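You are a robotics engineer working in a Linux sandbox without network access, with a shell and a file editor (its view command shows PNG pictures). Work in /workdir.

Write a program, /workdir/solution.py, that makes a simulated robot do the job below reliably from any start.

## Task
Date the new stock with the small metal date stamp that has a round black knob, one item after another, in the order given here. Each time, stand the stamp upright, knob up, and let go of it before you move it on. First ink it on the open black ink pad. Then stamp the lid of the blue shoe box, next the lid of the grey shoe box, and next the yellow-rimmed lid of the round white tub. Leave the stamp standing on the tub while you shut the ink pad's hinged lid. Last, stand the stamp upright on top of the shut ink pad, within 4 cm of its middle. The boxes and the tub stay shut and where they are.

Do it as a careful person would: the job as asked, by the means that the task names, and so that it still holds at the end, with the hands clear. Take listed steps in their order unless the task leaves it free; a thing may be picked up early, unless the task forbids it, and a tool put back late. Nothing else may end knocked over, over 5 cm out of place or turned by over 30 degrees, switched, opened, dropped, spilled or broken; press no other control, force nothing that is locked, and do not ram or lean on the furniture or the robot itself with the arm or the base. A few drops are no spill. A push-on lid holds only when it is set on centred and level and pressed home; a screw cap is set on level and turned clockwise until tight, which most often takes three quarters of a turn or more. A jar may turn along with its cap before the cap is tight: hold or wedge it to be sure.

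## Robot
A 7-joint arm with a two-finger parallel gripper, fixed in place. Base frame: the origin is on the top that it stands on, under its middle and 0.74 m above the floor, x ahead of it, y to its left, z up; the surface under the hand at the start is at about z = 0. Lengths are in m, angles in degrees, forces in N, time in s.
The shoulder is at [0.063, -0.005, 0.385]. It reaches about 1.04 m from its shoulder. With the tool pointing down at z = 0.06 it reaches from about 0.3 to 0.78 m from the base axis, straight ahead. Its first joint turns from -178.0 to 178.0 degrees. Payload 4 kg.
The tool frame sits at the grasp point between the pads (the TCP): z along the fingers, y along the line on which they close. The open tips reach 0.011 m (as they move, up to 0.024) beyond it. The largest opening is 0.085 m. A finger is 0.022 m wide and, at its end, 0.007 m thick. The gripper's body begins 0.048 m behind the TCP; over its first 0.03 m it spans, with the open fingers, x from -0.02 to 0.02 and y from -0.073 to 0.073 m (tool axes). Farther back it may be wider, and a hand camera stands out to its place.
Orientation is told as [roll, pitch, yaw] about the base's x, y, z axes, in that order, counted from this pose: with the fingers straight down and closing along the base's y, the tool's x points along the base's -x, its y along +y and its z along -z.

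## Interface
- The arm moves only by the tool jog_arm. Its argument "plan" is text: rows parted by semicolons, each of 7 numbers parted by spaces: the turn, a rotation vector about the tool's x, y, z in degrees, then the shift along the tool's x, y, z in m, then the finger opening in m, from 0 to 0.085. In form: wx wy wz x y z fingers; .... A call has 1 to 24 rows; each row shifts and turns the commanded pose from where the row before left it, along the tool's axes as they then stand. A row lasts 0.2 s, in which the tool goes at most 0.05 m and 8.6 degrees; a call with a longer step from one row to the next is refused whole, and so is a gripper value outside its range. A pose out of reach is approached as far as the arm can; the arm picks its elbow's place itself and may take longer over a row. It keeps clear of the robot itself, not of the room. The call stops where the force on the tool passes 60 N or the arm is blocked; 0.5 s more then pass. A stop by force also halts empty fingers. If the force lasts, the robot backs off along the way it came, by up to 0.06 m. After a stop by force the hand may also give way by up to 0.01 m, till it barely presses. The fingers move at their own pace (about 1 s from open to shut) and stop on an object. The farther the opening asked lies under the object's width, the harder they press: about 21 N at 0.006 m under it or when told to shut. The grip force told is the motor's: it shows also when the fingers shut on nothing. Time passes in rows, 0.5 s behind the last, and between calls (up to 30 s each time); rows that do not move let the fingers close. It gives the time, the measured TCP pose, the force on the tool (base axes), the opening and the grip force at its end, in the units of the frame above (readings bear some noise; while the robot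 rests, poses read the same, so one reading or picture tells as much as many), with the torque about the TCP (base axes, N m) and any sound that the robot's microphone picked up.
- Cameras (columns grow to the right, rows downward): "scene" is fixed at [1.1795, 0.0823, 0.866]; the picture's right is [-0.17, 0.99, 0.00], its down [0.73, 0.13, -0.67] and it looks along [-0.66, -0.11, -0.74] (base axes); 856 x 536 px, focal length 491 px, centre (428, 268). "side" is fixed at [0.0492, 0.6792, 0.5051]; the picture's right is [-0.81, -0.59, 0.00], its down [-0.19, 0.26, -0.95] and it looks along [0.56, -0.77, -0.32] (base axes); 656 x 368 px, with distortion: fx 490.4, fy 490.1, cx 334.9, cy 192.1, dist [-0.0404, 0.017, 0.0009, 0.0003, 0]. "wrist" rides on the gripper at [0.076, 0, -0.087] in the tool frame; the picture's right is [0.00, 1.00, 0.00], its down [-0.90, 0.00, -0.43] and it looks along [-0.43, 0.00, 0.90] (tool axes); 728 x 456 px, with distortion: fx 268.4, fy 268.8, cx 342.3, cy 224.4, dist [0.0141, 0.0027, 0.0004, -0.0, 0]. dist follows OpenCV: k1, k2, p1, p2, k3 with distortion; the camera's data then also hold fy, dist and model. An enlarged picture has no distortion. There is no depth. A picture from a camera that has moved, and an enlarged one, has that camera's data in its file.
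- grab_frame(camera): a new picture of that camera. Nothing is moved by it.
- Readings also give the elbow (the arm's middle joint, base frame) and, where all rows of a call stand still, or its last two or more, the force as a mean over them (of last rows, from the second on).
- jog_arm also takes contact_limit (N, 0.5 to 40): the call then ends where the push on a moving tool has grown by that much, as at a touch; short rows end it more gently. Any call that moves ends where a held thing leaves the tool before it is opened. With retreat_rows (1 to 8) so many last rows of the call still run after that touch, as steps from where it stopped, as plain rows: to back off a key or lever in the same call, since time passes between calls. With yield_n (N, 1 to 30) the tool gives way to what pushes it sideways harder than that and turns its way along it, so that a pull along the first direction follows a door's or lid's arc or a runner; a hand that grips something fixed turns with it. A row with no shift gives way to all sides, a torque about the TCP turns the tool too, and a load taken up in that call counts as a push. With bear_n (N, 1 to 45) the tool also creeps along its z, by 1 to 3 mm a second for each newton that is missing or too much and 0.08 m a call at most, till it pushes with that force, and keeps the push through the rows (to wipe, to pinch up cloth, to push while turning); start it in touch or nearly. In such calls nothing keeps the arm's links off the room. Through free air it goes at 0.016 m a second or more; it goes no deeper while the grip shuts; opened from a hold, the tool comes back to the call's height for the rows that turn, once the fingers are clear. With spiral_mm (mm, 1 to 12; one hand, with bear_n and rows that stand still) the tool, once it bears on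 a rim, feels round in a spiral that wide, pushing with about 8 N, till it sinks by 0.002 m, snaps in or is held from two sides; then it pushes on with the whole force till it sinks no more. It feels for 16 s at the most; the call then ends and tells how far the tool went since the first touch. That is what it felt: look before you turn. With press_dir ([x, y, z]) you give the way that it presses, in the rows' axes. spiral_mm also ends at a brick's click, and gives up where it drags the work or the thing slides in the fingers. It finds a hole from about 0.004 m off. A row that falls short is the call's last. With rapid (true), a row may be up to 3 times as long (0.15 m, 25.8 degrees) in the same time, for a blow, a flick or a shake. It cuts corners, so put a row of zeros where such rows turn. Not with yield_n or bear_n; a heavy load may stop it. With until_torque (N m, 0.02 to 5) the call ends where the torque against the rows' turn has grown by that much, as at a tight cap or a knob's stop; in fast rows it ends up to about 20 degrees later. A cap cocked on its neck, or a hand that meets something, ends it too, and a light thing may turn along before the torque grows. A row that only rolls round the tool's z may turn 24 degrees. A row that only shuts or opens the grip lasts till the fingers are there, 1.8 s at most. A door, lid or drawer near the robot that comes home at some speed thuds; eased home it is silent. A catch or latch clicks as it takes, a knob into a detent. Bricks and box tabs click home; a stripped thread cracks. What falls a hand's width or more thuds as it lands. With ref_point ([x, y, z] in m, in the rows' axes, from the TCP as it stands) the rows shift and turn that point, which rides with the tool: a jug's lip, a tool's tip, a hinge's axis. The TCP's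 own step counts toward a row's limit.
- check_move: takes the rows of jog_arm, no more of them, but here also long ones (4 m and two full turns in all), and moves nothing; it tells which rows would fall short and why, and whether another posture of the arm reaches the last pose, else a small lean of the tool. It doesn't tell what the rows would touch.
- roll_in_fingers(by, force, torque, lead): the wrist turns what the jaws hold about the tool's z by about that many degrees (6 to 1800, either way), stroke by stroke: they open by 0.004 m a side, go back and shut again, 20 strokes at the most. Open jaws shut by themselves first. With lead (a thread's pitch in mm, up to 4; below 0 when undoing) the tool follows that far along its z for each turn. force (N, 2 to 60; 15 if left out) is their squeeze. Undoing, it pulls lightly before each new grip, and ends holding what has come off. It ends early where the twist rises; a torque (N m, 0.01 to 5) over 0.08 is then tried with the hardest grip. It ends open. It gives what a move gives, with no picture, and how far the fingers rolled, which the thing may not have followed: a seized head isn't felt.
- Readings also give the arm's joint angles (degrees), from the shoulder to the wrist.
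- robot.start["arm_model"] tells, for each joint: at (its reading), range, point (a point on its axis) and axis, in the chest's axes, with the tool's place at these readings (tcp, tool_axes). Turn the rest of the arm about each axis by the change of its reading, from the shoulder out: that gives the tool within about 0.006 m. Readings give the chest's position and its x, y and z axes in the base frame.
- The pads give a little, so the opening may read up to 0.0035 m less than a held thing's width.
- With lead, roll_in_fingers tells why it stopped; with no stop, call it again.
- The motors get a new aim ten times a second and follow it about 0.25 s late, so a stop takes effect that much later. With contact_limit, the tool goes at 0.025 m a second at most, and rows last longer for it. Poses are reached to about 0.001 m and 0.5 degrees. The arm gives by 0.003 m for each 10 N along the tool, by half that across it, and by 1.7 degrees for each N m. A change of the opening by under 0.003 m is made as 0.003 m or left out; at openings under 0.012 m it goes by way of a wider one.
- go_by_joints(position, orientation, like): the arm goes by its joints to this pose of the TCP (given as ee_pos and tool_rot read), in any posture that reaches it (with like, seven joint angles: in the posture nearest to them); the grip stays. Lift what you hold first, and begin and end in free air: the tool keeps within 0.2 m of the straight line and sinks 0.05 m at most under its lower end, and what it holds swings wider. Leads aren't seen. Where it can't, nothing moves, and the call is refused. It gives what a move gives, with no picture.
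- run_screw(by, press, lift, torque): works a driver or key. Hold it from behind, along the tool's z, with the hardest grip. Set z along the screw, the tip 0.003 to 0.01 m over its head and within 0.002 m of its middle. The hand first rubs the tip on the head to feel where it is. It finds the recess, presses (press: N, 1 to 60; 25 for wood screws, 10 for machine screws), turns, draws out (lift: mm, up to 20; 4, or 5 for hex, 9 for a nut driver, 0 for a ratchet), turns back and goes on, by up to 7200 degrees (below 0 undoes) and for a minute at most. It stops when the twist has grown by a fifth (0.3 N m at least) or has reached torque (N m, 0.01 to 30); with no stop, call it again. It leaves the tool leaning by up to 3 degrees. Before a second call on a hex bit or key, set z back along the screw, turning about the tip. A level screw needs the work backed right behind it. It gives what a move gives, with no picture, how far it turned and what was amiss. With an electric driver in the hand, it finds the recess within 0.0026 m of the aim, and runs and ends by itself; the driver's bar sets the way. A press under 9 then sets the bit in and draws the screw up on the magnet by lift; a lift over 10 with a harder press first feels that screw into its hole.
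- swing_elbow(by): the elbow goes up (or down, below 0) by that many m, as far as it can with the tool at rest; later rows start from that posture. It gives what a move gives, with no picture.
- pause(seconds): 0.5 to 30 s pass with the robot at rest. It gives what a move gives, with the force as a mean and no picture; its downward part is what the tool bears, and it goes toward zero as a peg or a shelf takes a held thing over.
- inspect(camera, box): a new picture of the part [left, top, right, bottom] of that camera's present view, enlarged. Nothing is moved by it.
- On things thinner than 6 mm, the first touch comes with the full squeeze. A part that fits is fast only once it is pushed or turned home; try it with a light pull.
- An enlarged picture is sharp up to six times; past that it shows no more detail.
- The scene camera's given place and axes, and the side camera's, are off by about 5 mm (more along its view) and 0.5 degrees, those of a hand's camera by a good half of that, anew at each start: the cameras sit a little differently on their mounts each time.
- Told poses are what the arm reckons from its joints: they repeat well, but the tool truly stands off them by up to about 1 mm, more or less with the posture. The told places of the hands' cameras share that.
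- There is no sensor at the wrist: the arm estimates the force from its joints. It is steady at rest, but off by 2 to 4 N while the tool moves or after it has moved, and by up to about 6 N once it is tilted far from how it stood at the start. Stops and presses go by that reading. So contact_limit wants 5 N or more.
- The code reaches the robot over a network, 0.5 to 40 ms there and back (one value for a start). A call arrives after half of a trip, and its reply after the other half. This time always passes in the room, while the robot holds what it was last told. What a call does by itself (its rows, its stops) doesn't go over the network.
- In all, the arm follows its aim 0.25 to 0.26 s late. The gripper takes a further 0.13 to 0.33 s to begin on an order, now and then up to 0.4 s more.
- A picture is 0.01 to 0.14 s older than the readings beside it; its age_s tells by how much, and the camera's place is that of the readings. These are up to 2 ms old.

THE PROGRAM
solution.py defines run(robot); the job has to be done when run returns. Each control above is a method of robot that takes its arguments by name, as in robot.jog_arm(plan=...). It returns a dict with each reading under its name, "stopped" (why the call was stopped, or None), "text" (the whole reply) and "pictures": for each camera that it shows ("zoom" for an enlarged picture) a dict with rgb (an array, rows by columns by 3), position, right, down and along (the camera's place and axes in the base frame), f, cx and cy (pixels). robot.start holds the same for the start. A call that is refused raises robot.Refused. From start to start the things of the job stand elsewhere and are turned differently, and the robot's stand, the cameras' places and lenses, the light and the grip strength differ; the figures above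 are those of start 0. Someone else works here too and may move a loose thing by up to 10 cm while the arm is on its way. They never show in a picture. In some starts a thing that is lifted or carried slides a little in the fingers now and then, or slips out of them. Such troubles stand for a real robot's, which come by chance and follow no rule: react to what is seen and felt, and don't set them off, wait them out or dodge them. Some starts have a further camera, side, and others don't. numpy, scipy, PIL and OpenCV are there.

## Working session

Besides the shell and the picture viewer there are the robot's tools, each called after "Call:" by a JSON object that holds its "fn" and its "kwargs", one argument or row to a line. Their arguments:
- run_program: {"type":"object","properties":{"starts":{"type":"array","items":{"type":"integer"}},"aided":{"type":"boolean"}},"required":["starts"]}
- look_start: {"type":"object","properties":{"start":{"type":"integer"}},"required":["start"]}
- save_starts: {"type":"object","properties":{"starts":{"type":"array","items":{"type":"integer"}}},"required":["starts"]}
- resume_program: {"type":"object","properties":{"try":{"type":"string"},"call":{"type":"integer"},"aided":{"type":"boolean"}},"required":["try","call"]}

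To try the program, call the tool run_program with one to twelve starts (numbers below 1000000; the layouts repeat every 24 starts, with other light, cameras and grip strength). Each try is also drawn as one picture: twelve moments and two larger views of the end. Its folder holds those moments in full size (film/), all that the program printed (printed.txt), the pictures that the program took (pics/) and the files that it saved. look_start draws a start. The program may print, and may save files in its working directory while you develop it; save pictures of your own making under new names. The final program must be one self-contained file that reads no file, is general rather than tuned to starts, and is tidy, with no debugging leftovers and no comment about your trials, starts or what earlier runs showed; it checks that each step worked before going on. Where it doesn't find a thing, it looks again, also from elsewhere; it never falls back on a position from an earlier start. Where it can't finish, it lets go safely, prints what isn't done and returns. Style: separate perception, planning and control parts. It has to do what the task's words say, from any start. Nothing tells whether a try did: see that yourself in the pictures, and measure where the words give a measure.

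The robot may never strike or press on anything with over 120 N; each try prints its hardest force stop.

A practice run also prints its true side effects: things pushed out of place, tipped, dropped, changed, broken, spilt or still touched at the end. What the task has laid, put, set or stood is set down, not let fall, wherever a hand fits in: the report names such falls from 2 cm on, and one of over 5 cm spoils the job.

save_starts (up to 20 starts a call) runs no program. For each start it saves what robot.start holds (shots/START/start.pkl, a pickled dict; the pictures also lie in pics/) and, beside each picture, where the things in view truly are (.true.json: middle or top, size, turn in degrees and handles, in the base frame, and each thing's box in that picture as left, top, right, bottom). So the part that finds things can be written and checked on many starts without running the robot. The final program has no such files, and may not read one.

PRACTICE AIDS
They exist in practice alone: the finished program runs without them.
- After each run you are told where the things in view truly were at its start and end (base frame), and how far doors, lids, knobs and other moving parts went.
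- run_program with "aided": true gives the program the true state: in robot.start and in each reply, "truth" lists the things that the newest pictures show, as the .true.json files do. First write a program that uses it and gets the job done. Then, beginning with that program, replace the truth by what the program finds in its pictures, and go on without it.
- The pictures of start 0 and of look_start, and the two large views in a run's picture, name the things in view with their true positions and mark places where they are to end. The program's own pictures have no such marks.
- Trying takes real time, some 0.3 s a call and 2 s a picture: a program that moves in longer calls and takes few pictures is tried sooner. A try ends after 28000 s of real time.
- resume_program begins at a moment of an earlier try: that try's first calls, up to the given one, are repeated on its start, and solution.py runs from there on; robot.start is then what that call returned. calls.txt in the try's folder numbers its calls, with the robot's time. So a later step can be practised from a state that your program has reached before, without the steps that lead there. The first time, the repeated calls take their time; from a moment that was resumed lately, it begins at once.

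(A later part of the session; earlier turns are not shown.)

```bash
cd /workdir; cat src/1_basics.py src/4_control.py
```

```text
"""Ink a date stamp, stamp two shoe boxes and a tub, shut the ink pad, park the stamp on it.

The parts, in this order: shapes, perception, planning, control, and the job itself.
Lengths are in m and angles in degrees. A hand pose is an array (x, y, z, heading, lean, bank):
the fingers lean from straight down toward the heading, which is also the side of the hand
that its camera is on, and the bank tips the line on which they close out of the level.
"""
import itertools
from contextlib import suppress
from copy import copy
from dataclasses import dataclass, field, replace
from functools import cached_property, lru_cache

import cv2
import numpy as np
from scipy import ndimage
from scipy.spatial import ConvexHull
from scipy.spatial.transform import Rotation

# ======================================================================================
# Shapes
# ======================================================================================

UP = np.array([0.0, 0.0, 1.0])

STAMP_HEIGHT = 0.081
STAMP_BODY = ((-0.024, -0.013, 0.004), (0.024, 0.013, 0.036))
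KNOB_HEIGHT = 0.070
KNOB_RADIUS = 0.015

PAD_HALF = (0.055, 0.036)
PAD_TRAY_TOP = 0.008
PAD_FELT_TOP = 0.013
PAD_HINGE = np.array([0.0, 0.036, 0.008])
LID_THICKNESS = 0.008

BOX_HALF = (0.160, 0.100)
BOX_TOP = 0.120
TUB_RADIUS = 0.059
TUB_TOP = 0.111

HAND_CAMERA = np.array([0.076, 0.0, -0.087])
ROBOT_STAND = ((-0.07, -0.13, 0.0), (0.14, 0.245, 0.105))


class Unfinished(Exception):
    """A step of the job cannot be done."""


class Setback(Exception):
    """A move did not go as planned; the step can be taken up again."""


def wrapped(angle):
    return (np.asarray(angle) + 180.0) % 360.0 - 180.0


def unit(vectors):
    return vectors / np.maximum(np.linalg.norm(vectors, axis=-1, keepdims=True), 1e-12)


def turned(axis, angle):
    """Rotation matrices about the 'x', 'y' or 'z' axis, for one angle or an array of them."""
    cos, sin = np.cos(np.radians(angle)), np.sin(np.radians(angle))
    i = "xyz".index(axis)
    j, k = (i + 1) % 3, (i + 2) % 3
    matrix = np.zeros(np.shape(angle) + (3, 3))
    matrix[..., i, i] = 1.0
    matrix[..., j, j] = matrix[..., k, k] = cos
    matrix[..., k, j], matrix[..., j, k] = sin, -sin
    return matrix


def direction_of(vector):
    return np.degrees(np.arctan2(vector[..., 1], vector[..., 0]))


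def level_distance(first, second):
    return np.linalg.norm(first[..., :2] - second[..., :2], axis=-1)


def grid_points(xs, ys, z):
    return np.stack(np.meshgrid(xs, ys, [z], indexing="ij"), axis=-1)[:, :, 0]


def corners(low, high):
    return np.array(list(itertools.product(*zip(low, high))))


def hand_poses(points, heading=0.0, lean=0.0, bank=0.0):
    """One hand pose or an array of them, from parts that broadcast together."""
    return np.stack(np.broadcast_arrays(*np.moveaxis(points, -1, 0), heading, lean, bank), axis=-1)


def listed(poses):
    return poses.reshape(-1, 6)


def hand_axes(poses):
    """The tool's x, y and z axes, as columns, of one hand pose or an array of them."""
    return (turned("z", poses[..., 3]) @ turned("y", -poses[..., 4])
            @ turned("x", 180.0 + poses[..., 5]))


def shifted(poses, shift):
    result = np.array(poses, float)
    result[..., :3] += shift
    return result


def backed_off(poses, distance):
    return shifted(poses, -distance * hand_axes(poses)[..., 2])


def finger_reach(opening):
    """How far the fingertips stand out beyond the grasp point."""
    return float(np.interp(opening, [0.0, 0.03, 0.06, 0.085], [0.024, 0.022, 0.018, 0.011]))


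def hand_parts(opening):
    """The hand as convex parts in the tool frame, the two fingers first."""
    gap, tip = opening / 2, finger_reach(opening)
    finger = np.vstack([corners((-0.011, gap, tip - 0.039), (0.011, gap + 0.007, tip)),
                        corners((-0.008, gap, tip - 0.039), (0.008, gap + 0.014, tip - 0.007))])
    links = np.vstack([corners((-0.020, gap, tip - 0.052), (0.020, gap + 0.030, tip - 0.038)),
                       corners((-0.020, 0.008, -0.088), (0.020, 0.060 + 0.3 * gap, -0.066))])
    palm = corners((-0.020, -0.042, -0.100), (0.020, 0.042, -0.048))
    plug = corners((-0.058, -0.018, -0.122), (-0.030, 0.018, -0.082))
    camera = corners((0.062, -0.015, -0.118), (0.098, 0.015, -0.082))
    sensor = corners((0.030, -0.046, -0.170), (0.076, 0.046, -0.142))
    ring = turned("z", np.arange(0, 360, 45)) @ [0.046, 0.0, 0.0]
    barrel = np.vstack([0.9 * ring - 0.100 * UP, ring - 0.340 * UP])
    mirror = np.array([1.0, -1.0, 1.0])
    return [finger, finger * mirror, links, links * mirror, palm, plug, camera, sensor, barrel]


class Mesh:
    """A convex part: its face planes, and short pieces of its edges."""

    def __init__(self, vertices, spacing):
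        hull = ConvexHull(vertices)
        self.planes = np.unique(hull.equations.round(6), axis=0)
        pieces = []
        for face, (simplex, neighbours) in enumerate(zip(hull.simplices, hull.neighbors)):
            for opposite, other in enumerate(neighbours):
                normals = hull.equations[[face, other], :3]
                if other > face and normals[0] @ normals[1] < 0.9999:
                    start, end = vertices[np.delete(simplex, opposite)]
                    count = int(np.ceil(np.linalg.norm(end - start) / spacing))
                    step = (end - start) / count
                    pieces += [(start + (i + 0.5) * step, step, *normals) for i in range(count)]
        self.vertices = vertices
        self.points, self.steps, *self.normals = np.array(pieces).transpose(1, 0, 2)
        self.sharp = (self.normals[0] * self.normals[1]).sum(axis=1) < 0.5

    def edges_seen_from(self, eye):
        first, second = (((eye - self.points) * normal).sum(axis=1) > 0
                         for normal in self.normals)
        seen = (first != second) | (first & self.sharp)
        return self.points[seen], self.steps[seen]

    def hides(self, eye, points):
        """Which of the points the part hides from the eye."""
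        height = self.planes[:, :3] @ eye + self.planes[:, 3] + 0.0003
        slope = (points - eye) @ self.planes[:, :3].T
        crossing = -height / np.where(np.abs(slope) < 1e-12, 1e-12, slope)
        entry = np.where(slope < 0, crossing, 0.0).max(axis=1)
        return entry < np.where(slope >= 0, crossing, 1.0).min(axis=1).clip(max=1.0)


def skin_of(parts, spacing):
    """Points on the corners and edges of convex parts."""
    points = np.vstack([*parts, *(Mesh(part, spacing).points for part in parts)])
    return points[np.unique(np.round(points / 0.005), axis=0, return_index=True)[1]]


STAMP_SKIN = skin_of([corners(*STAMP_BODY), corners((-0.021, -0.006, 0.0), (0.021, 0.006, 0.004)),
                      corners((-0.007, -0.007, 0.036), (0.007, 0.007, STAMP_HEIGHT))], 0.012)
STAMP_SKIN = np.vstack([STAMP_SKIN,
                        turned("z", np.arange(0, 360, 30)) @ [KNOB_RADIUS, 0.0, KNOB_HEIGHT]])


@dataclass(frozen=True)
class Solid:
    """A block that the hand keeps clear of; `rounding` rounds its upright edges."""
    origin: np.ndarray
    axes: np.ndarray
    low: tuple
    high: tuple
    rounding: float = 0.0

    def distance(self, points):
        low, high = np.array(self.low), np.array(self.high)
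        beyond = np.abs((points - self.origin) @ self.axes - (low + high) / 2) - (high - low) / 2
        flat = beyond[..., :2] + self.rounding
        sideways = (np.linalg.norm(np.maximum(flat, 0), axis=-1)
                    + np.minimum(flat.max(axis=-1), 0) - self.rounding)
        upward = beyond[..., 2]
        return (np.hypot(np.maximum(sideways, 0), np.maximum(upward, 0))
                + np.minimum(np.maximum(sideways, upward), 0))

    def shrunk(self, by):
        by = np.minimum(by, np.subtract(self.high, self.low) / 2)
        return replace(self, low=self.low + by, high=self.high - by,
                       rounding=max(self.rounding - by[0], 0.0))


def gaps(points, solids):
    """How far each point is from the table and the solids."""
    return np.min([points[..., 2], *(solid.distance(points) for solid in solids)], axis=0)


@dataclass(frozen=True)
class Thing:
    """Where a thing is: the middle of its foot and its axes."""
    origin: np.ndarray
    axes: np.ndarray = field(default_factory=lambda: np.eye(3))

    def point(self, local):
        return self.origin + np.asarray(local) @ self.axes.T

    def local(self, points):
        return (points - self.origin) @ self.axes

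    def placed_in(self, frame):
        return replace(self, origin=frame.point(self.origin), axes=frame.axes @ self.axes)

    def relative_to(self, frame):
        return replace(self, origin=frame.local(self.origin), axes=frame.axes.T @ self.axes)

    def moved(self, shift):
        return replace(self, origin=self.origin + shift)

    def block(self, low, high, rounding=0.0):
        return Solid(self.origin, self.axes, low, high, rounding)


def frame_of(poses):
    return Thing(poses[..., :3], hand_axes(poses))


def tool_frame(reading):
    turn = Rotation.from_euler("xyz", reading["tool_rot"], degrees=True).as_matrix()
    return Thing(np.array(reading["ee_pos"]), turn @ np.diag([-1.0, 1.0, -1.0]))


def solids_of(things):
    return [solid for thing in things for solid in thing.solids()]


def level_under(points, things):
    """The height of the surface on which something would rest at each point."""
    level = np.zeros(points.shape[:-1])
    for thing in things:
        inside = thing.solids()[0].distance(points * [1.0, 1.0, 0.0] + 0.006 * UP) < -0.005
        level = np.where(inside, thing.top, level)
    return level


class Fingers(Thing):
    """The pads of the wide open fingers, in the tool frame."""


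class Target(Thing):
    """A thing to stand the stamp on. `top` is its height, `leeway` how far from its middle the
    stamp may be aimed, and `face` the half axes of the oval in which it has to stand."""

    def bears(self, stamp):
        foot = self.local(stamp.origin)
        return (stamp.upright and abs(foot[2] - self.top) < 0.005
                and np.linalg.norm(foot[:2] / self.face) < 1.0)


class Box(Target):
    top = BOX_TOP
    leeway = 0.06
    face = (0.135, 0.080)

    def solids(self):
        return [self.block((-BOX_HALF[0], -BOX_HALF[1], 0.0), (*BOX_HALF, BOX_TOP))]


class BlueBox(Box):
    label = "blue box"


class GreyBox(Box):
    label = "grey box"


class Tub(Target):
    label = "tub"
    top = TUB_TOP
    leeway = 0.02
    face = (0.040, 0.040)

    def solids(self):
        radius = TUB_RADIUS
        return [self.block((-radius, -radius, 0.0), (radius, radius, TUB_TOP), radius)]


@dataclass(frozen=True)
class Pad(Target):
    """The ink pad, hinged along its +y edge; `lid_angle` is 0 when it is shut."""
    lid_angle: float = 0.0
    label = "ink pad"
    face = (0.032, 0.024)

    @property
    def shut(self):
        return self.lid_angle < 15.0

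    @property
    def top(self):
        return PAD_TRAY_TOP + LID_THICKNESS if self.shut else PAD_FELT_TOP

    @property
    def leeway(self):
        return 0.012 if self.shut else 0.004

    def lid(self):
        """The lid's frame: on the hinge, -y toward its free edge, z out of its outer face."""
        return Thing(self.point(PAD_HINGE), self.axes @ turned("x", -self.lid_angle))

    def solids(self):
        length, width = PAD_HALF
        return [self.block((-length, -width, 0.0), (length, width, PAD_FELT_TOP)),
                self.lid().block((-length, -2 * width, 0.0), (length, 0.0, LID_THICKNESS))]


class Stamp(Thing):
    label = "stamp"

    @property
    def knob(self):
        return self.point(KNOB_HEIGHT * UP)

    @property
    def body(self):
        return self.point(np.mean(STAMP_BODY, axis=0))

    @property
    def tilt(self):
        return float(np.degrees(np.arccos(np.clip(self.axes[2, 2], -1.0, 1.0))))

    @property
    def upright(self):
        return self.tilt < 6.0

    def solids(self):
        low, high = STAMP_BODY
        radius = KNOB_RADIUS
        return [self.block((*low[:2], 0.0), high),
                self.block((-radius, -radius, high[2]), (radius, radius, STAMP_HEIGHT), radius)]


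# ======================================================================================
# Control
# ======================================================================================

MAX_ROWS = 22
JOINT_STRIDE = 30.0
TOUCH_FORCE = 7.0
BUMP_FORCE = 13.0


class Refusal(Setback):
    """The robot would not make a move."""


def frames_along(frames, stride, swing=7.0):
    """Frames on the straight legs between the given ones, without the first."""
    way = []
    for start, end in zip(frames, frames[1:]):
        shift = end.origin - start.origin
        turn = Rotation.from_matrix(start.axes.T @ end.axes).as_rotvec(degrees=True)
        count = max(np.linalg.norm(shift) / stride, np.linalg.norm(turn) / swing, 1.0)
        for share in np.linspace(0.0, 1.0, int(np.ceil(count - 0.01)) + 1)[1:]:
            axes = start.axes @ Rotation.from_rotvec(share * turn, degrees=True).as_matrix()
            way.append(Thing(start.origin + share * shift, axes))
    return way


class Arm:
    """Moves the hand through poses. A move that fails, or loses the stamp, raises Setback."""

    def __init__(self, robot, kinematics):
        self.robot = robot
        self.kinematics = kinematics
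        self.reading = robot.start
        self.opening = WIDE_OPEN
        self.grip = None
        self.aim = self.pose

    @property
    def frame(self):
        return tool_frame(self.reading)

    @property
    def pose(self):
        frame = self.frame
        bearing = self.kinematics.bearing(frame.origin)
        heading, dip, turn = Rotation.from_matrix(frame.axes).as_euler("ZYX", degrees=True)
        return hand_poses(frame.origin, bearing + wrapped(heading - bearing), -dip,
                          wrapped(turn - 180.0))

    @property
    def posture(self):
        return np.array(self.reading["joint angles"])

    def holds(self, hold):
        return self.opening == 0.0 and abs(self.reading["opening"] - hold.width) < 0.006

    def order(self, control, **arguments):
        """Call one of the robot's controls and take in its readings."""
        try:
            self.reading = control(**arguments)
        except self.robot.Refused as refusal:
            raise Refusal(f"a move was refused: {refusal}") from refusal
        if self.grip and not self.holds(self.grip.hold):
            raise Setback("the stamp has left the fingers")

    def is_at(self, goal):
        frame = self.frame
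        turn = Rotation.from_matrix(frame.axes.T @ goal.axes).magnitude()
        return turn < 0.03 and np.linalg.norm(frame.origin - goal.origin) < 0.004

    def jog(self, frames, **options):
        """One call through the frames, with a still row at its end."""
        rows = []
        for start, end in zip([self.frame, *frames], [*frames, frames[-1]]):
            turn = Rotation.from_matrix(start.axes.T @ end.axes).as_rotvec(degrees=True)
            rows.append([*turn, *start.local(end.origin), self.opening])
        plan = "; ".join(" ".join(f"{value:.5f}" for value in row) for row in rows)
        self.order(self.robot.jog_arm, plan=plan, **options)
        if not (self.reading["stopped"] or self.is_at(frames[-1])):
            self.rest(0.8)

    def follow(self, way, stride, **options):
        """Go straight through the frames; False where the hand was stopped or fell short."""
        frames = frames_along([self.frame, *way], stride)
        for leg in np.array_split(frames, -(-len(frames) // MAX_ROWS)):
            self.jog(leg, **options)
            pressed = np.linalg.norm(self.reading["contact_force"]) > BUMP_FORCE
            if not (self.reading["stopped"] or self.is_at(leg[-1]) or pressed):
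                self.jog(frames_along([self.frame, leg[-1]], stride)[:MAX_ROWS], **options)
            if self.reading["stopped"] or not self.is_at(leg[-1]):
                return False
        return True

    def move(self, poses, stride=0.03, **options):
        self.aim = poses[-1]
        if not self.follow(map(frame_of, poses), stride, **options):
            raise Setback("the hand was stopped on its way")

    def shift(self, shift, stride=0.03, **options):
        """Shift the hand without turning it; False where it was stopped or fell short."""
        return self.follow([self.frame.moved(shift)], stride, **options)

    def back_off(self, distance):
        return self.shift(-distance * self.frame.axes[:, 2], 0.02)

    def take_posture(self, posture, halvings=3):
        """Go by the joints, which keeps the elbow on top; a refused step is taken in halves."""
        hand = self.kinematics.forward(posture)[2]
        turn = Rotation.from_matrix(hand.axes @ np.diag([-1.0, 1.0, -1.0]))
        try:
            self.order(self.robot.go_by_joints, position=hand.origin.tolist(),
                       orientation=turn.as_euler("xyz", degrees=True).tolist(),
                       like=posture.tolist())
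        except Refusal:
            if not halvings:
                raise
            self.take_posture((self.posture + posture) / 2, halvings - 1)
            self.take_posture(posture, halvings - 1)
        if self.reading["stopped"]:
            raise Setback("the arm was stopped on its way")

    def travel(self, route):
        self.aim = route.goal
        if route.rise > 0.002 and not self.shift(route.rise * UP):
            raise Setback("the hand was stopped as it rose")
        for posture in steps_between(route.first, route.last, JOINT_STRIDE):
            self.take_posture(posture)
        if not self.is_at(frame_of(route.goal)):
            self.move([route.goal])

    def touch_down(self, depth, stride=0.004):
        """Creep down by up to a depth; True where the hand met something."""
        self.aim = shifted(self.pose, -depth * UP)
        return not self.shift(-depth * UP, stride, contact_limit=TOUCH_FORCE)

    def set_fingers(self, opening):
        """Open or shut the fingers, and so give up any grip."""
        self.grip = None
        if opening != self.opening:
            self.opening = opening
            self.order(self.robot.jog_arm, plan=f"0 0 0 0 0 0 {opening}")

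    def rest(self, seconds):
        self.order(self.robot.pause, seconds=seconds)
```

```bash
cd /workdir; sed -n 1,400p src/3_planning.py
```

```text
# ======================================================================================
# Planning
# ======================================================================================

WIDE_OPEN = 0.085
READY_OPENING = 0.052
LOOK_DISTANCE = 0.10
HOVER_HEIGHT = 0.03
STOPOVER_HOVER = 0.08
CARRY_GAP = 0.028
TIGHT_GAP = 0.002
SLACKS = (0.0, 0.003, 0.007)
LID_FAR_BACK = 128.0
LID_RAISED = 115.0
LID_NEARLY_SHUT = 7.0
RIM_OPENING = 0.020
FOLDED_ELBOW = 122.0
EASY_RADIUS = 0.55
HEADINGS = np.arange(-150.0, 151.0, 10.0)
LEANS = np.arange(-60.0, 81.0, 5.0)
BANKS = np.arange(-40.0, 41.0, 20.0)
PUSH_LEANS = (-20.0, -5.0, 0.0, 5.0, 15.0, 30.0, 45.0, 60.0)
# Where to push the stamp: how far up its stem, and at what cost.
PUSHED_PARTS = ((0.025, 0.0), (0.012, 5.0), (0.040, 5.0), (KNOB_HEIGHT, 12.0))
# Where to push the lid: how far along and from its hinge, and with how long a run-up.
LID_TOUCHES = ((0.0, 0.055, 0.025), (0.0, 0.063, 0.010), (0.038, 0.063, 0.010),
               (-0.038, 0.063, 0.010))


@lru_cache(maxsize=None)
def hand_skin(opening):
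    """Points on the fingers, and on the rest of the hand, in the tool frame."""
    parts = hand_parts(opening)
    return skin_of(parts[:2], 0.02), skin_of(parts[2:], 0.03)


def clearance(hands, points, solids):
    """For each of the hand's frames, how far points that ride on it stay from table and solids."""
    axes = hands.axes.transpose(0, 2, 1)
    placed = hands.origin[:, None] + points @ axes
    spine = hands.origin[:, None] + np.linspace(0.03, -0.3, 6)[:, None] * axes[:, None, 2]
    gap = placed[..., 2].min(axis=1)
    for solid in solids:
        close = solid.distance(spine).min(axis=1) < 0.15
        gap[close] = np.minimum(gap[close], solid.distance(placed[close]).min(axis=1))
    return gap


def crowding(gap, least, ample):
    """The cost of a clearance: none when it is ample, endless under the least allowed."""
    return np.where(gap < least, np.inf, 4.0 * np.maximum(1.0 - gap / ample, 0.0) ** 2)


def cheapest(costs, poses, count=8):
    """The indices of the cheapest poses, leaving out those much like a cheaper one."""
    scaled, chosen = poses * [200.0, 200.0, 200.0, 1.0, 1.0, 1.0], []
    for index in np.argsort(costs):
        if len(chosen) == count or not np.isfinite(costs[index]):
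            break
        if all(np.abs(scaled[index] - scaled[other]).max() > 14.0 for other in chosen):
            chosen.append(index)
    return chosen


def best_poses(costs, poses, count=8):
    poses = listed(poses)
    return poses[cheapest(costs.ravel(), poses, count)]


def banked(poses):
    """A list of the poses, each with every bank."""
    return listed(poses[..., None, :] + hand_poses(np.zeros(3), bank=BANKS))


def flipped(postures):
    """The same poses with the wrist the other way round."""
    return wrapped(postures * [1, 1, 1, 1, 1, -1, 1] + [0, 0, 0, 0, 180, 0, 180])


def steps_between(first, last, stride):
    """Postures from one to another, without the first; the last joint takes longer strides."""
    count = np.ceil(np.abs((last - first) * [1, 1, 1, 1, 1, 1, 0.5]).max() / stride)
    return np.linspace(first, last, max(int(count), 1) + 1)[1:]


class Kinematics:
    """The arm with its elbow up, in the upright plane through shoulder and wrist."""

    def __init__(self, start):
        model = start["arm_model"]
        joints = np.array(model["point"])
        self.shoulder = start["chest position"] + np.array([*joints[0, :2], joints[1, 2]])
        self.upper_arm = np.linalg.norm(joints[3] - joints[1])
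        self.forearm = np.linalg.norm(joints[5] - joints[3])
        self.hand = np.linalg.norm(model["tcp"] - joints[5])
        self.low, self.high = np.array(model["range"]).T

    def bearing(self, points):
        return direction_of(points[..., :3] - self.shoulder)

    def swing(self, poses):
        """How far each pose's heading is turned from straight out."""
        return poses[..., 3] - self.bearing(poses)

    def postures(self, hands):
        """The joint angles for each hand frame, the wrist the way round that twists it least."""
        reach = hands.origin - self.hand * hands.axes[..., 2] - self.shoulder
        upper, fore = self.upper_arm, self.forearm
        cos_elbow = ((reach ** 2).sum(axis=-1) - upper ** 2 - fore ** 2) / (2 * upper * fore)
        elbow = np.arccos(np.clip(cos_elbow, -1.0, 1.0))
        pitch = (np.arctan2(np.linalg.norm(reach[..., :2], axis=-1), reach[..., 2])
                 - np.arctan2(fore * np.sin(elbow), upper + fore * np.cos(elbow)))
        swing, pitch, elbow = direction_of(reach), np.degrees(pitch), np.degrees(elbow)
        forearm = turned("z", swing) @ turned("y", pitch + elbow)
        rest = forearm.swapaxes(-1, -2) @ hands.axes @ turned("z", 180.0)
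        twist = -direction_of(rest[..., 2])
        bend = np.degrees(np.arccos(np.clip(rest[..., 2, 2], -1.0, 1.0)))
        roll = -np.degrees(np.arctan2(rest[..., 2, 1], -rest[..., 2, 0]))
        angles = np.stack([swing, pitch, 0 * swing, elbow, twist, bend, roll], axis=-1)
        twisted = np.abs(twist) + np.abs(roll) > 200.0
        return np.where(twisted[..., None], flipped(angles), angles)

    def forward(self, postures):
        """The elbow, the wrist and the hand's frame for each posture."""
        swing, pitch, _, elbow, twist, bend, roll = postures.T
        upper_arm = turned("z", swing) @ turned("y", pitch)
        forearm = upper_arm @ turned("y", elbow)
        axes = forearm @ turned("z", -twist) @ turned("y", bend) @ turned("z", 180.0 - roll)
        elbows = self.shoulder + self.upper_arm * upper_arm[..., 2]
        wrists = elbows + self.forearm * forearm[..., 2]
        return elbows, wrists, Thing(wrists + self.hand * axes[..., 2], axes)

    def strain(self, postures):
        """The cost of each posture: it grows near the joints' ends and is endless past them."""
        room, elbow = np.minimum(postures - self.low, self.high - postures), postures[:, 3]
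        least = np.array([5.0, 5.0, 0.0, 2.0, 10.0, 4.0, 10.0])
        ample = np.array([20.0, 20.0, 1.0, 10.0, 80.0, 20.0, 80.0])
        cost = (2.0 * (np.maximum(1.0 - room / ample, 0.0) ** 2).sum(axis=-1)
                + 4.0 * np.maximum(1.0 - elbow / 45.0, 0.0) ** 2
                + 3.0 * np.maximum((elbow - FOLDED_ELBOW) / 8.0, 0.0) ** 2)
        return np.where((room < least).any(axis=-1) | (elbow < 12.0), np.inf, cost)


@dataclass(frozen=True)
class Hold:
    """A part of the stamp to take it by: how far up its stem that part is, how wide it is,
    and how far the fingers open around it."""
    height: float
    width: float
    opening: float

    @property
    def on_knob(self):
        return self.height == KNOB_HEIGHT


KNOB_HOLD = Hold(KNOB_HEIGHT, 2 * KNOB_RADIUS, READY_OPENING)
TIGHT_KNOB_HOLD = replace(KNOB_HOLD, opening=0.044)
BODY_HOLDS = (Hold(0.020, 0.047, 0.062), Hold(0.020, 0.025, 0.040))


def ways_to_hold(stamp):
    """For each hold that the stamp offers as it lies: the hand's headings, and their costs."""
    ways = [(TIGHT_KNOB_HOLD, direction_of(stamp.axes[:, 2]), np.arange(-45.0, 46.0, 15.0))]
    ways += [(hold, direction_of(across) + 90.0, np.array([-10.0, 0.0, 10.0]))
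             for hold, across in zip(BODY_HOLDS, stamp.axes.T) if abs(across[2]) < 0.2]
    return [(hold, heading + np.r_[skews, skews + 180.0], np.tile(2 * skews / skews.max(), 2) ** 2)
            for hold, heading, skews in ways]


@dataclass(frozen=True)
class Move:
    """A pose at which the hand acts: to take the stamp with a hold, to push it by a shift,
    or to put it down, on the target or on the way there."""
    pose: np.ndarray
    hold: Hold = None
    push: np.ndarray = None
    on_target: bool = False


@dataclass(frozen=True)
class LidMove:
    """Poses through which the hand pushes the pad's lid shut, or pulls it by its rim to an
    angle. From the first of them it only looks."""
    path: np.ndarray
    pull_to: float = None


@dataclass(frozen=True)
class Grip:
    """How the hand holds the stamp: the stamp in the tool frame, and the hand's lean and its
    height over the stamp's lowest point as it took it."""
    hold: Hold
    stamp: Stamp
    lean: float
    height: float

    @staticmethod
    def at(pose, hold, stamp):
        return Grip(hold, stamp.relative_to(frame_of(pose)), pose[4],
                    pose[2] - stamp.point(STAMP_SKIN)[:, 2].min())

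    @property
    def standing_lean(self):
        """The lean at which the hand can stand the stamp up; None if there is no such lean."""
        x, y, z = self.stamp.axes[:, 2]
        lean = np.degrees(np.arctan2(x, -z))
        possible = self.hold.on_knob and abs(y) < 0.12 and LEANS[0] - 1 < lean < LEANS[-1] + 1
        return lean if possible else None


@dataclass(frozen=True)
class Route:
    """A way to a goal: straight up, by the joints from one posture to another, straight down."""
    rise: float
    first: np.ndarray
    last: np.ndarray
    goal: np.ndarray


class Planner:
    """Chooses hand poses and ways between them among the things, as last seen."""

    def __init__(self, kinematics, things, room):
        self.kinematics, self.things, self.room = kinematics, things, room
        self.table_points = []
        self.mishaps = []
        self.pushes_tried = []
        self.slack = 0.0

    def bolder(self, slack):
        """The same planner, but content with that much less clearance."""
        planner = copy(self)
        planner.slack = slack
        return planner

    def note_table(self):
        """Where the things stand, there is table; stopovers are kept to that area."""
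        self.table_points += [thing.point(corner) for thing in self.things.values()
                              for corner in corners(thing.solids()[0].low, thing.solids()[0].high)]

    def besides(self, kind):
        return [thing for other, thing in self.things.items() if other is not kind]

    def solids(self, left_out=None):
        solids = [Solid(np.zeros(3), np.eye(3), *ROBOT_STAND), *solids_of(self.besides(left_out))]
        return [solid.shrunk(self.slack) for solid in solids]

    # ---- what a pose costs

    def arm_room(self, postures):
        """How far the arm stays from tall things in each posture."""
        elbows, wrists, hands = self.kinematics.forward(postures)
        camera = hands.origin + hands.axes @ (HAND_CAMERA * [0.7, 0.0, 1.0])
        points = np.vstack([np.linspace(elbows, wrists, 4), np.linspace(wrists, hands.origin, 4),
                            [camera, 0.6 * elbows + 0.4 * self.kinematics.shoulder]])
        return self.room.distance(points).min(axis=0)

    def arm_cost(self, postures):
        return self.kinematics.strain(postures) + 3 * crowding(self.arm_room(postures), 0.04, 0.13)

    def cost(self, poses, opening, solids, least=0.005):
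        """Strain, nearness to things, and likeness to poses at which something went wrong."""
        cost = self.arm_cost(self.kinematics.postures(frame_of(poses)))
        for mishap in self.mishaps:
            cost += 3.0 * (np.abs(poses - mishap) < [0.05, 0.05, 0.05, 18, 12, 12]).all(axis=1)
        fingers, rest = hand_skin(opening)
        for points, limits in ((fingers, (least - 0.003, 0.012)), (rest, (least, 0.035))):
            usable = np.isfinite(cost)
            cost[usable] += crowding(clearance(frame_of(poses[usable]), points, solids), *limits)
        return cost

    def station_cost(self, poses, opening, least=0.005, solids=None):
        """The cost of working on the stamp at each pose, with the ways in and out."""
        flat, solids = listed(poses), solids or self.solids(Stamp)
        cost = (self.cost(flat, opening, solids, least) + (self.kinematics.swing(flat) / 150.0) ** 2
                + (flat[:, 4] / np.where(flat[:, 4] > 0, 60.0, 40.0)) ** 2 + (flat[:, 5] / 40) ** 2)
        for others in (backed_off(flat, 0.02), backed_off(flat, 0.05),
                       backed_off(flat, LOOK_DISTANCE), shifted(flat, 0.04 * UP)):
            usable = np.isfinite(cost)
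            cost[usable] += 0.15 * self.cost(others[usable], opening, solids, least)
        return cost.reshape(poses.shape[:-1])

    def sees(self, poses, thing):
        """Whether nothing stands between the hand's camera and a thing."""
        eyes = poses[..., :3] + hand_axes(poses) @ HAND_CAMERA
        line = np.linspace(middle_of(thing), eyes, 30)[2:]
        return gaps(line, self.solids(type(thing))).min(axis=0) > 0.006

    def around(self, point, leans, headings=None):
        """Hand poses at a point, for every lean (rows) and heading (columns)."""
        bearing = self.kinematics.bearing(point)
        swings = HEADINGS if headings is None else wrapped(headings - bearing)
        return hand_poses(point, bearing + swings, np.array(leans)[:, None])

    # ---- where to look from

    def home(self, bearing):
        """A pose high over the table from which the hand's camera sees much of it."""
        place = self.kinematics.shoulder + turned("z", bearing) @ [0.42, 0.0, 0.0]
        return hand_poses(np.r_[place[:2], 0.38], bearing, 20.0)

    def viewpoints(self, thing, distance, count):
        """Poses from which the hand's camera sees a thing from about a distance."""
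        poses = np.tile(self.around(middle_of(thing), np.arange(-20.0, 61.0, 10.0)), (3, 1, 1, 1))
        extra = np.array([0.0, 0.06, 0.12])[:, None, None]
        axes = hand_axes(poses)
        sight = axes @ turned("y", -15.0) @ UP
        poses[..., :3] -= (distance + extra)[..., None] * sight + axes @ HAND_CAMERA
        cost = self.cost(listed(poses), WIDE_OPEN, self.solids(), 0.035)
        cost = (cost.reshape(poses.shape[:-1]) + 12.0 * extra + 6.0 * (1.0 + sight[..., 2])
                + np.abs(HEADINGS) / 100.0 + 10.0 * ~self.sees(poses, thing))
        poses = listed(poses)
        return poses[cheapest(cost.ravel(), poses * [0.0, 0.0, 0.0, 0.25, 0.5, 0.0], count)]

    def lookouts(self, place, grip, target):
        """Poses short of a placing from which the target shows past the fingers and the stamp."""
        backs, lifts = np.array(list(itertools.product(np.arange(0.0, 0.25, 0.02),
                                                       np.arange(0.04, 0.17, 0.02)))).T
        ahead = turned("z", place[3])[:, 0]
        poses = place + hand_poses(np.outer(lifts, UP) - np.outer(backs, ahead))
        hands = frame_of(poses)
        marks = (target.point(LOOKS[type(target)].marks) - hands.origin[:, None]) @ hands.axes
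        rays = marks - HAND_CAMERA
        seen = np.abs(np.degrees(np.arctan2(-rays[..., 0], rays[..., 2])) - 10.0) < 20.0
        for solid in grip.stamp.solids():
            seen &= solid.distance(np.linspace(HAND_CAMERA, marks, 30)).min(axis=0) > 0.005
        cost = (self.cost(poses, grip.hold.width, self.solids(), CARRY_GAP)
                + 30.0 * lifts + 8.0 * backs - 6.0 * seen.mean(axis=1))
        cost[clearance(hands, grip.stamp.point(STAMP_SKIN), self.solids()) < CARRY_GAP] = np.inf
        return [*best_poses(cost, poses, 2), shifted(place, HOVER_HEIGHT * UP)]

    # ---- where to put the stamp

    def spots_on(self, target):
        """(cost, point) pairs on a target: its middle, and a little nearer and farther."""
        middle = target.origin + target.top * UP
        outward = unit((middle - self.kinematics.shoulder) * [1.0, 1.0, 0.0])
        shares = (0.0, -0.5, -1.0, 0.5, 1.0) if isinstance(target, Box) else (0.0, -1.0)
        return [(2.0 * abs(share), middle + share * target.leeway * outward) for share in shares]

    def free_spots(self, point):
        """(cost, point) pairs on open table, the nearer to a point the better."""
        spots = grid_points(*(np.arange(*span, 0.02) for span in WORKSPACE), 0.0).reshape(-1, 3)
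        spots = spots[depth_within(self.table_points, spots) > 0.03]
        gap = np.min([solid.distance(spots) for solid in self.solids(Stamp)], axis=0)
        cost = (3.0 * crowding(gap, 0.05, 0.16) + 4.0 * level_distance(spots, point)
                + 10.0 * np.abs(level_distance(spots, self.kinematics.shoulder) - EASY_RADIUS))
        return [(cost[index], spots[index]) for index in cheapest(cost, hand_poses(spots), 5)]

    def standings(self, grip, spots):
        """The poses in which a grip stands the stamp on the spots, and their costs."""
        if grip.standing_lean is None or not spots:
            return np.array([np.inf]), np.zeros((1, 6))
        poses = np.vstack([self.around(point, [grip.standing_lean]) for _, point in spots])
        poses[..., :3] -= hand_axes(poses) @ grip.stamp.origin
        cost = self.station_cost(poses, grip.hold.opening) + [[extra] for extra, _ in spots]
        return cost.ravel(), listed(poses)

    def righting_cost(self, knobs, directions):
        """What it would cost to take lying stamps by the knob so that they can be stood up."""
        bearing, points = self.kinematics.bearing(knobs), knobs + 0.013 * UP
        poses = [hand_poses(points, bearing + wrapped(directions + flip - bearing), lean)
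                 for flip, lean in ((180.0, 45.0), (0.0, -35.0))]
        return self.station_cost(np.array(poses), TIGHT_KNOB_HOLD.opening).min(axis=0)

    def layings(self, grip, point):
        """The poses in which a grip lays the stamp down again, better to take, and their costs."""
        spots = self.free_spots(point) + [
            spot for box in self.things.values()
            if isinstance(box, Box) and level_under(point, [box]) for spot in self.spots_on(box)]
        if not spots:
            return np.array([np.inf]), np.zeros((1, 6))
        poses = np.vstack([self.around(spot + grip.height * UP, [grip.lean])[0]
                           for _, spot in spots])
        axes = hand_axes(poses)
        poses[:, :2] -= (axes @ grip.stamp.body)[:, :2]
        cost = (self.station_cost(poses, grip.hold.opening)
                + np.repeat([extra for extra, _ in spots], len(HEADINGS))
                + self.righting_cost(poses[:, :3] + axes @ grip.stamp.knob,
                                     direction_of(axes @ grip.stamp.axes[:, 2])))
        cost[clearance(frame_of(shifted(poses, 0.008 * UP)), grip.stamp.point(STAMP_SKIN),
                       self.solids(Stamp)) < 0.005] = np.inf
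        return cost, poses

    def placings(self, grip, kind, hand):
        """Where to put the held stamp: on the target, else stood or laid at a stopover."""
        def in_order(cost, poses, on_target=False):
            turn = np.abs(self.kinematics.swing(poses) - self.kinematics.swing(hand)) / 300.0
            return [Move(pose, on_target=on_target) for pose in best_poses(cost + turn, poses, 5)]

        if kind is not None:
            yield from in_order(*self.standings(grip, self.spots_on(self.things[kind])), True)
        yield from in_order(*self.standings(grip, self.free_spots(hand[:3])))
        yield from in_order(*self.layings(grip, hand[:3]))

    # ---- how to take the stamp

    def pick_poses(self, hold, leans, headings, hand):
        """Poses that take the stamp, by lean (rows) and heading (columns), and their costs."""
```

```bash
cd /workdir; sed -n 400,650p src/3_planning.py
```

```text
        """Poses that take the stamp, by lean (rows) and heading (columns), and their costs."""
        stamp = self.things[Stamp]
        poses = self.around(stamp.point(hold.height * UP), leans, headings)
        rise = 0.013 * np.sin(np.radians(min(stamp.tilt, 90.0)))
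        poses[..., :3] += rise * unit(UP - hand_axes(poses)[..., 2])
        cost = (self.station_cost(poses, hold.opening)
                + np.abs(poses[..., 3:] - hand[3:]).sum(axis=-1) / 300.0
                + 3.0 * ~self.sees(backed_off(poses, LOOK_DISTANCE), stamp))
        body, knob = stamp.solids()
        shut = clearance(frame_of(listed(poses)), np.vstack(hand_skin(hold.width)),
                         [*self.solids(Stamp), body if hold.on_knob else knob])
        return np.where(shut.reshape(cost.shape) < 0.002, np.inf, cost), poses

    def picks_to_stand(self, spots, hand):
        """Picks after which the stamp can be stood on one of the spots."""
        stamp = self.things[Stamp]
        hold = KNOB_HOLD if stamp.upright else TIGHT_KNOB_HOLD
        if stamp.upright:
            cost, poses = self.pick_poses(hold, LEANS, None, hand)
            across = np.sin(np.radians(poses[..., 3] - direction_of(stamp.axes[:, 0])))
            cost += across ** 2
        else:
            headings = direction_of(stamp.axes[:, 2]) + np.array([0.0, 180.0])
            cost, poses = self.pick_poses(hold, LEANS, headings, hand)
            cost, poses = cost.reshape(-1, 1), listed(poses)[:, None]
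        swing = self.kinematics.swing
        for row in np.flatnonzero(np.isfinite(cost).any(axis=1)):
            place_cost, places = self.standings(Grip.at(poses[row, 0], hold, stamp), spots)
            turn = np.abs(swing(poses[row])[:, None] - swing(places)) / 300.0
            cost[row] += (place_cost + turn).min(axis=1)
        return [Move(pose, hold) for pose in best_poses(cost, poses)]

    def picks_to_lay(self, hand):
        """Picks, also askew or by the body, after which a lying stamp can be laid down better."""
        stamp = self.things[Stamp]
        moves = []
        for hold, headings, skew_cost in ways_to_hold(stamp):
            cost, poses = self.pick_poses(hold, LEANS[::2], headings, hand)
            cost, poses = (cost + skew_cost).ravel(), listed(poses)
            for index in cheapest(cost, poses, 4):
                after = self.layings(Grip.at(poses[index], hold, stamp), stamp.knob)[0].min()
                moves.append((-cost[index] - after, Move(poses[index], hold)))
        return [move for gain, move in ranked(moves) if np.isfinite(gain)]

    def push_points(self, way):
        """(cost, point, lead) triples: where a push may begin, and how far before the stamp."""
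        stamp, steps = self.things[Stamp], np.arange(0.0, 0.1, 0.002)
        floor = stamp.point(STAMP_SKIN)[:, 2].min()
        for part, cost in PUSHED_PARTS[:1 if stamp.upright else None]:
            line = stamp.point(part * UP) - steps[:, None] * way
            gap = np.min([solid.distance(line) for solid in stamp.solids()], axis=0)
            start = np.argmax(gap > 0.018)
            lead = steps[start] - steps[gap < 0.009].max()
            for height, extra in ((0.007, 0.0), (0.016, 1.0)):
                yield cost + extra, np.r_[line[start, :2], floor + height], lead

    def push_starts(self, way):
        """The best (cost, pose, lead) triples that bring the shut fingertips behind the stamp."""
        extras, points, leads = map(np.array, zip(*self.push_points(way)))
        headings = direction_of(self.things[GreyBox].axes[:, 0]) + np.arange(0.0, 360.0, 15.0)
        poses = banked(np.array([self.around(point, PUSH_LEANS, headings) for point in points]))
        extras, leads = np.repeat([extras, leads], len(poses) // len(points), axis=1)
        lowest = np.abs(hand_axes(poses)[:, 2, :2]) @ [0.011, 0.007]
        poses = shifted(backed_off(poses, finger_reach(0.0)), np.outer(lowest, UP))
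        cost = extras + self.station_cost(poses, 0.0, TIGHT_GAP,
                                          self.solids(Stamp) + self.things[Stamp].solids())
        usable, onward = np.isfinite(cost), cost.copy()
        onward[usable] += self.cost(shifted(poses, np.outer(leads + 0.02, way))[usable], 0.0,
                                    self.solids(Stamp), TIGHT_GAP)
        return [(cost[index], poses[index], leads[index]) for index in cheapest(onward, poses)]

    def pushes(self):
        """Ways to push the stamp into the open."""
        lengths = np.arange(0.02, 0.27, 0.02)
        ways = turned("z", np.arange(0, 360, 15)) @ self.things[GreyBox].axes[:, 0]
        worths = self.worth_of_shifts(lengths[:, None, None] * ways).T - 5.0 * lengths
        worths[:, 0] -= 2.0
        for start, way in self.pushes_tried:
            if level_distance(start, self.things[Stamp].body) < 0.02:
                worths[ways @ way > 0.9] -= 1.0
        moves = []
        for worth, way in zip(worths, ways):
            if np.isfinite(worth[0]):
                for cost, pose, lead in self.push_starts(way):
                    shifts = (lengths[:, None] + lead) * way
                    costs = self.cost(pose + hand_poses(shifts), 0.0, self.solids(Stamp), TIGHT_GAP)
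                    gains = worth - 0.2 * (cost + np.maximum.accumulate(costs))
                    moves.append((gains.max(), Move(pose, push=shifts[gains.argmax()])))
        return [move for gain, move in ranked(moves) if np.isfinite(gain)]

    def worth_of_shifts(self, shifts):
        """How good it would be to have pushed the stamp by each shift, given by length (rows) and
        direction (columns); minus infinity where something is in the way or support ends."""
        stamp, others = self.things[Stamp], self.besides(Stamp)
        skin, body = stamp.point(STAMP_SKIN), stamp.body
        level = level_under(body, others)
        walls = solids_of([thing for thing in others if not level_under(body, [thing])])
        gap, gap_now = (np.min([wall.distance(points).min(axis=-1) for wall in walls], axis=0)
                        for points in (skin + shifts[..., None, :], skin))
        supported = (np.all([level_under(body + shifts + step, others) == level
                             for step in level_shifts(0.03, 0.03)], axis=0) if level
                     else depth_within(self.table_points, body + shifts)
                     > min(depth_within(self.table_points, body) - 0.005, 0.03))
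        possible = np.minimum.accumulate(supported & (gap > min(gap_now, 0.005) - 0.003))
        shifts = shifts[possible]
        around = (stamp.knob + shifts) * [1.0, 1.0, 0.0] + (level + 0.05) * UP
        openness = (gaps(around[:, None] + level_shifts(0.12, 0.02), walls) > 0).mean(axis=1)
        radius = level_distance(body + shifts, self.kinematics.shoulder)
        worth = np.full(gap.shape, -np.inf)
        worth[possible] = (10.0 * openness + 60.0 * gap[possible].clip(max=0.04)
                           - 0.4 * self.taking_cost(shifts).clip(max=25.0)
                           - 40.0 * (np.abs(radius - 0.52) - 0.16).clip(0.0)
                           - 3.0 * sum(level_distance(body + shifts, start) < 0.035
                                       for start, _ in self.pushes_tried))
        return worth

    def taking_cost(self, shifts):
        """About what it would cost to take the stamp once it is pushed by each shift."""
        stamp, costs = self.things[Stamp], []
        for hold, headings, skew_cost in ways_to_hold(stamp):
            poses = self.around(stamp.point(hold.height * UP) + 0.013 * UP, [0.0, 30.0], headings)
            poses = poses + hand_poses(shifts)[:, None, None]
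            cost = self.cost(listed(poses), hold.opening, self.solids(Stamp))
            costs.append((cost.reshape(poses.shape[:-1]) + skew_cost).min(axis=(1, 2)))
        return np.min(costs, axis=0)

    def way_out(self, hand, grip):
        """A small shift after which a stamp that lay against something can be lifted past it."""
        solids, shifts = self.solids(Stamp), level_shifts(0.04, 0.008)
        load = grip.stamp.placed_in(hand).point(STAMP_SKIN)
        column = np.vstack([load + lift * UP for lift in np.arange(0.015, 0.13, 0.015)])
        worth = gaps(column + shifts[:, None], solids).min(axis=1).clip(max=0.012)
        for points in (load, hand.point(np.vstack(hand_skin(grip.hold.width)))):
            least = min(gaps(points + 0.005 * UP, solids).min(), 0.004) - 0.001
            for share in (0.5, 1.0):
                moved = points + 0.005 * UP + share * shifts[:, None]
                worth[gaps(moved, solids).min(axis=1) < least] = -np.inf
        return shifts[np.argmax(worth - 0.1 * np.linalg.norm(shifts, axis=1))] + 0.005 * UP

    def picks(self, kind, hand):
        """Ways to go about the stamp, the most direct first. Tight ones come later: on those
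        the hand may brush something, which ends the move."""
        stamp = self.things[Stamp]
        for slacks in (SLACKS[:2], SLACKS[2:]):
            planners = [self.bolder(slack) for slack in slacks]
            for planner in planners:
                yield from planner.picks_to_stand(self.spots_on(self.things[kind]), hand)
                yield from planner.picks_to_stand(self.free_spots(stamp.knob), hand)
                if not stamp.upright:
                    yield from planner.picks_to_lay(hand)
            yield from planners[0].pushes()

    # ---- the lid, and ways between poses

    def lid_ways(self, hand):
        """Ways to shut the lid or, where there is no room behind it, to raise it first."""
        angle = self.things[Pad].lid_angle
        for planner in map(self.bolder, SLACKS):
            if angle <= LID_FAR_BACK:
                for touch in LID_TOUCHES:
                    yield from planner.lid_sweeps(hand, *touch)
            if angle > 95.0:
                yield from planner.lid_lifts(min(angle - 20.0, LID_RAISED))

    def lid_sweeps(self, hand, offset, radius, run_up):
        """Ways to push the lid down with the shut fingertips, the best first."""
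        pad = self.things[Pad]
        angles = np.linspace(pad.lid_angle, LID_NEARLY_SHUT, int(pad.lid_angle / 7.0) + 2)
        pads = [replace(pad, lid_angle=angle) for angle in angles]
        touches = np.array([pad.lid().point([offset, -radius, LID_THICKNESS]) for pad in pads])
        normals = np.array([pad.lid().axes[:, 2] for pad in pads])
        stances = banked(self.around(pad.origin, np.arange(-40.0, 71.0, 10.0)))
        axes = hand_axes(stances)
        tips = corners((-0.010, -0.007, 0.020), (0.010, 0.007, finger_reach(0.0)))
        tips = tips @ axes.transpose(0, 2, 1)
        middle = tips.mean(axis=1, keepdims=True)
        depth = ((middle - tips) @ normals.T).max(axis=1)
        paths = np.repeat(stances[:, None], len(angles), axis=1)
        paths[..., :3] = touches + depth[..., None] * normals - middle
        behind = shifted(paths[:, 0], run_up * np.r_[normals[0, :2], max(normals[0, 2], 0.0)])
        above = shifted(behind, 0.08 * UP)

        cost = self.cost(behind, 0.0, self.solids(), 0.005)
        for poses, opening in ((above, READY_OPENING), ((above + behind) / 2, 0.0)):
            usable = np.isfinite(cost)
            cost[usable] = np.maximum(cost[usable],
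                                      self.cost(poses[usable], opening, self.solids(), 0.008))
        skin = np.vstack(hand_skin(0.0))
        for step in range(len(angles) - 1, -1, -3):
            usable = np.isfinite(cost)
            poses = paths[usable, step]
            gap = clearance(frame_of(poses), skin[skin[:, 2] < -0.012], pads[step].solids())
            cost[usable] = np.maximum(cost[usable], crowding(gap, 0.0, 0.015)
                                      + self.cost(poses, 0.0, self.solids(Pad), 0.008))
        across = np.sin(np.radians(stances[:, 3] - direction_of(pad.axes[:, 0])))
        hooked = (axes[..., 2] @ pad.axes[:, 1]).clip(0.0)
        cost += (np.abs(stances[:, 4:]) @ [1 / 30.0, 1 / 15.0] + 0.3 * across ** 2 + 2.0 * hooked
                 + np.abs(stances[:, 3:] - hand[3:]).sum(axis=1) / 300.0)
        return [LidMove(np.vstack([above[index], behind[index], paths[index]]))
                for index in cheapest(cost, stances, 4)]

    def lid_lifts(self, goal):
        """Ways to pinch a side rim of the lid from the front, and to pull the lid up by it."""
        pad = self.things[Pad]
        angles = np.linspace(pad.lid_angle, goal, 10)
        lids = [replace(pad, lid_angle=angle).lid() for angle in angles]
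        moves = []
        for side, flip, slant in itertools.product((-1, 1), (0, 180), range(-30, 41, 10)):
            grip = [side * (PAD_HALF[0] - 0.001), -0.05, 0.005 - 0.00018 * abs(slant)]
            rims = np.array([lid.point(grip) for lid in lids])
            heading = self.around(rims[0], [0.0], direction_of(pad.axes[:, 1]) + flip)[0, 0, 3]
            leans = np.cos(np.radians(flip)) * (180.0 - angles - slant)
            arc = backed_off(hand_poses(rims, heading, leans), finger_reach(0.0))
            path = np.vstack([backed_off(arc[0], 0.09), backed_off(arc[0], 0.02), arc])
            cost = self.cost(path, RIM_OPENING, self.solids(Pad), 0.004).max()
            moves.append((-cost - (slant / 12.0) ** 2, LidMove(path, goal)))
        return [move for gain, move in ranked(moves) if np.isfinite(gain)]

    def route(self, hand, posture, goal, opening, grip):
        """A low and easy way from the hand's frame and posture to a pose; None if none is clear."""
        kinematics, solids = self.kinematics, self.solids()
        points = np.vstack([*hand_skin(grip.hold.width), grip.stamp.point(STAMP_SKIN)] if grip
                           else hand_skin(opening))
        ends = Thing(np.array([hand.origin, goal[:3]]), np.array([hand.axes, hand_axes(goal)]))
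        least_gap = min(clearance(ends, points, solids).min() - 0.002, CARRY_GAP)
        least_room = min(self.arm_room(kinematics.postures(ends)).min() - 0.01, 0.045)
        best = np.inf, None
        for height in np.arange(ends.origin[:, 2].min(), 0.45, 0.015):
            rises = np.maximum(height - ends.origin[:, 2], 0.0)
            tops = ends.moved(rises[:, None] * UP)
            if 15.0 * rises.sum() > best[0] or clearance(tops, points, solids).min() < least_gap:
                break
            first, over = kinematics.postures(tops)
            first = min(first, flipped(first), key=lambda one: np.abs(one - posture).sum())
            for last in (over, flipped(over)):
                path = np.vstack([first, steps_between(first, last, 2.0)])
                room = self.arm_room(path).min()
                gap = clearance(kinematics.forward(path)[2], points, solids).min()
                effort = np.abs((last - first) * [1, 1, 1, 1, 2, 1, 0.3]).max() / 100.0
                cost = (15.0 * rises.sum() + effort + kinematics.strain(last[None])[0]
                        + crowding(gap, CARRY_GAP - 0.003, 0.06) + crowding(room, least_room, 0.13))
                if cost < best[0] and (first[3] > 5.0 or not rises[0]):
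                    best = cost, Route(rises[0], first, last, goal)
        return best[1]
```

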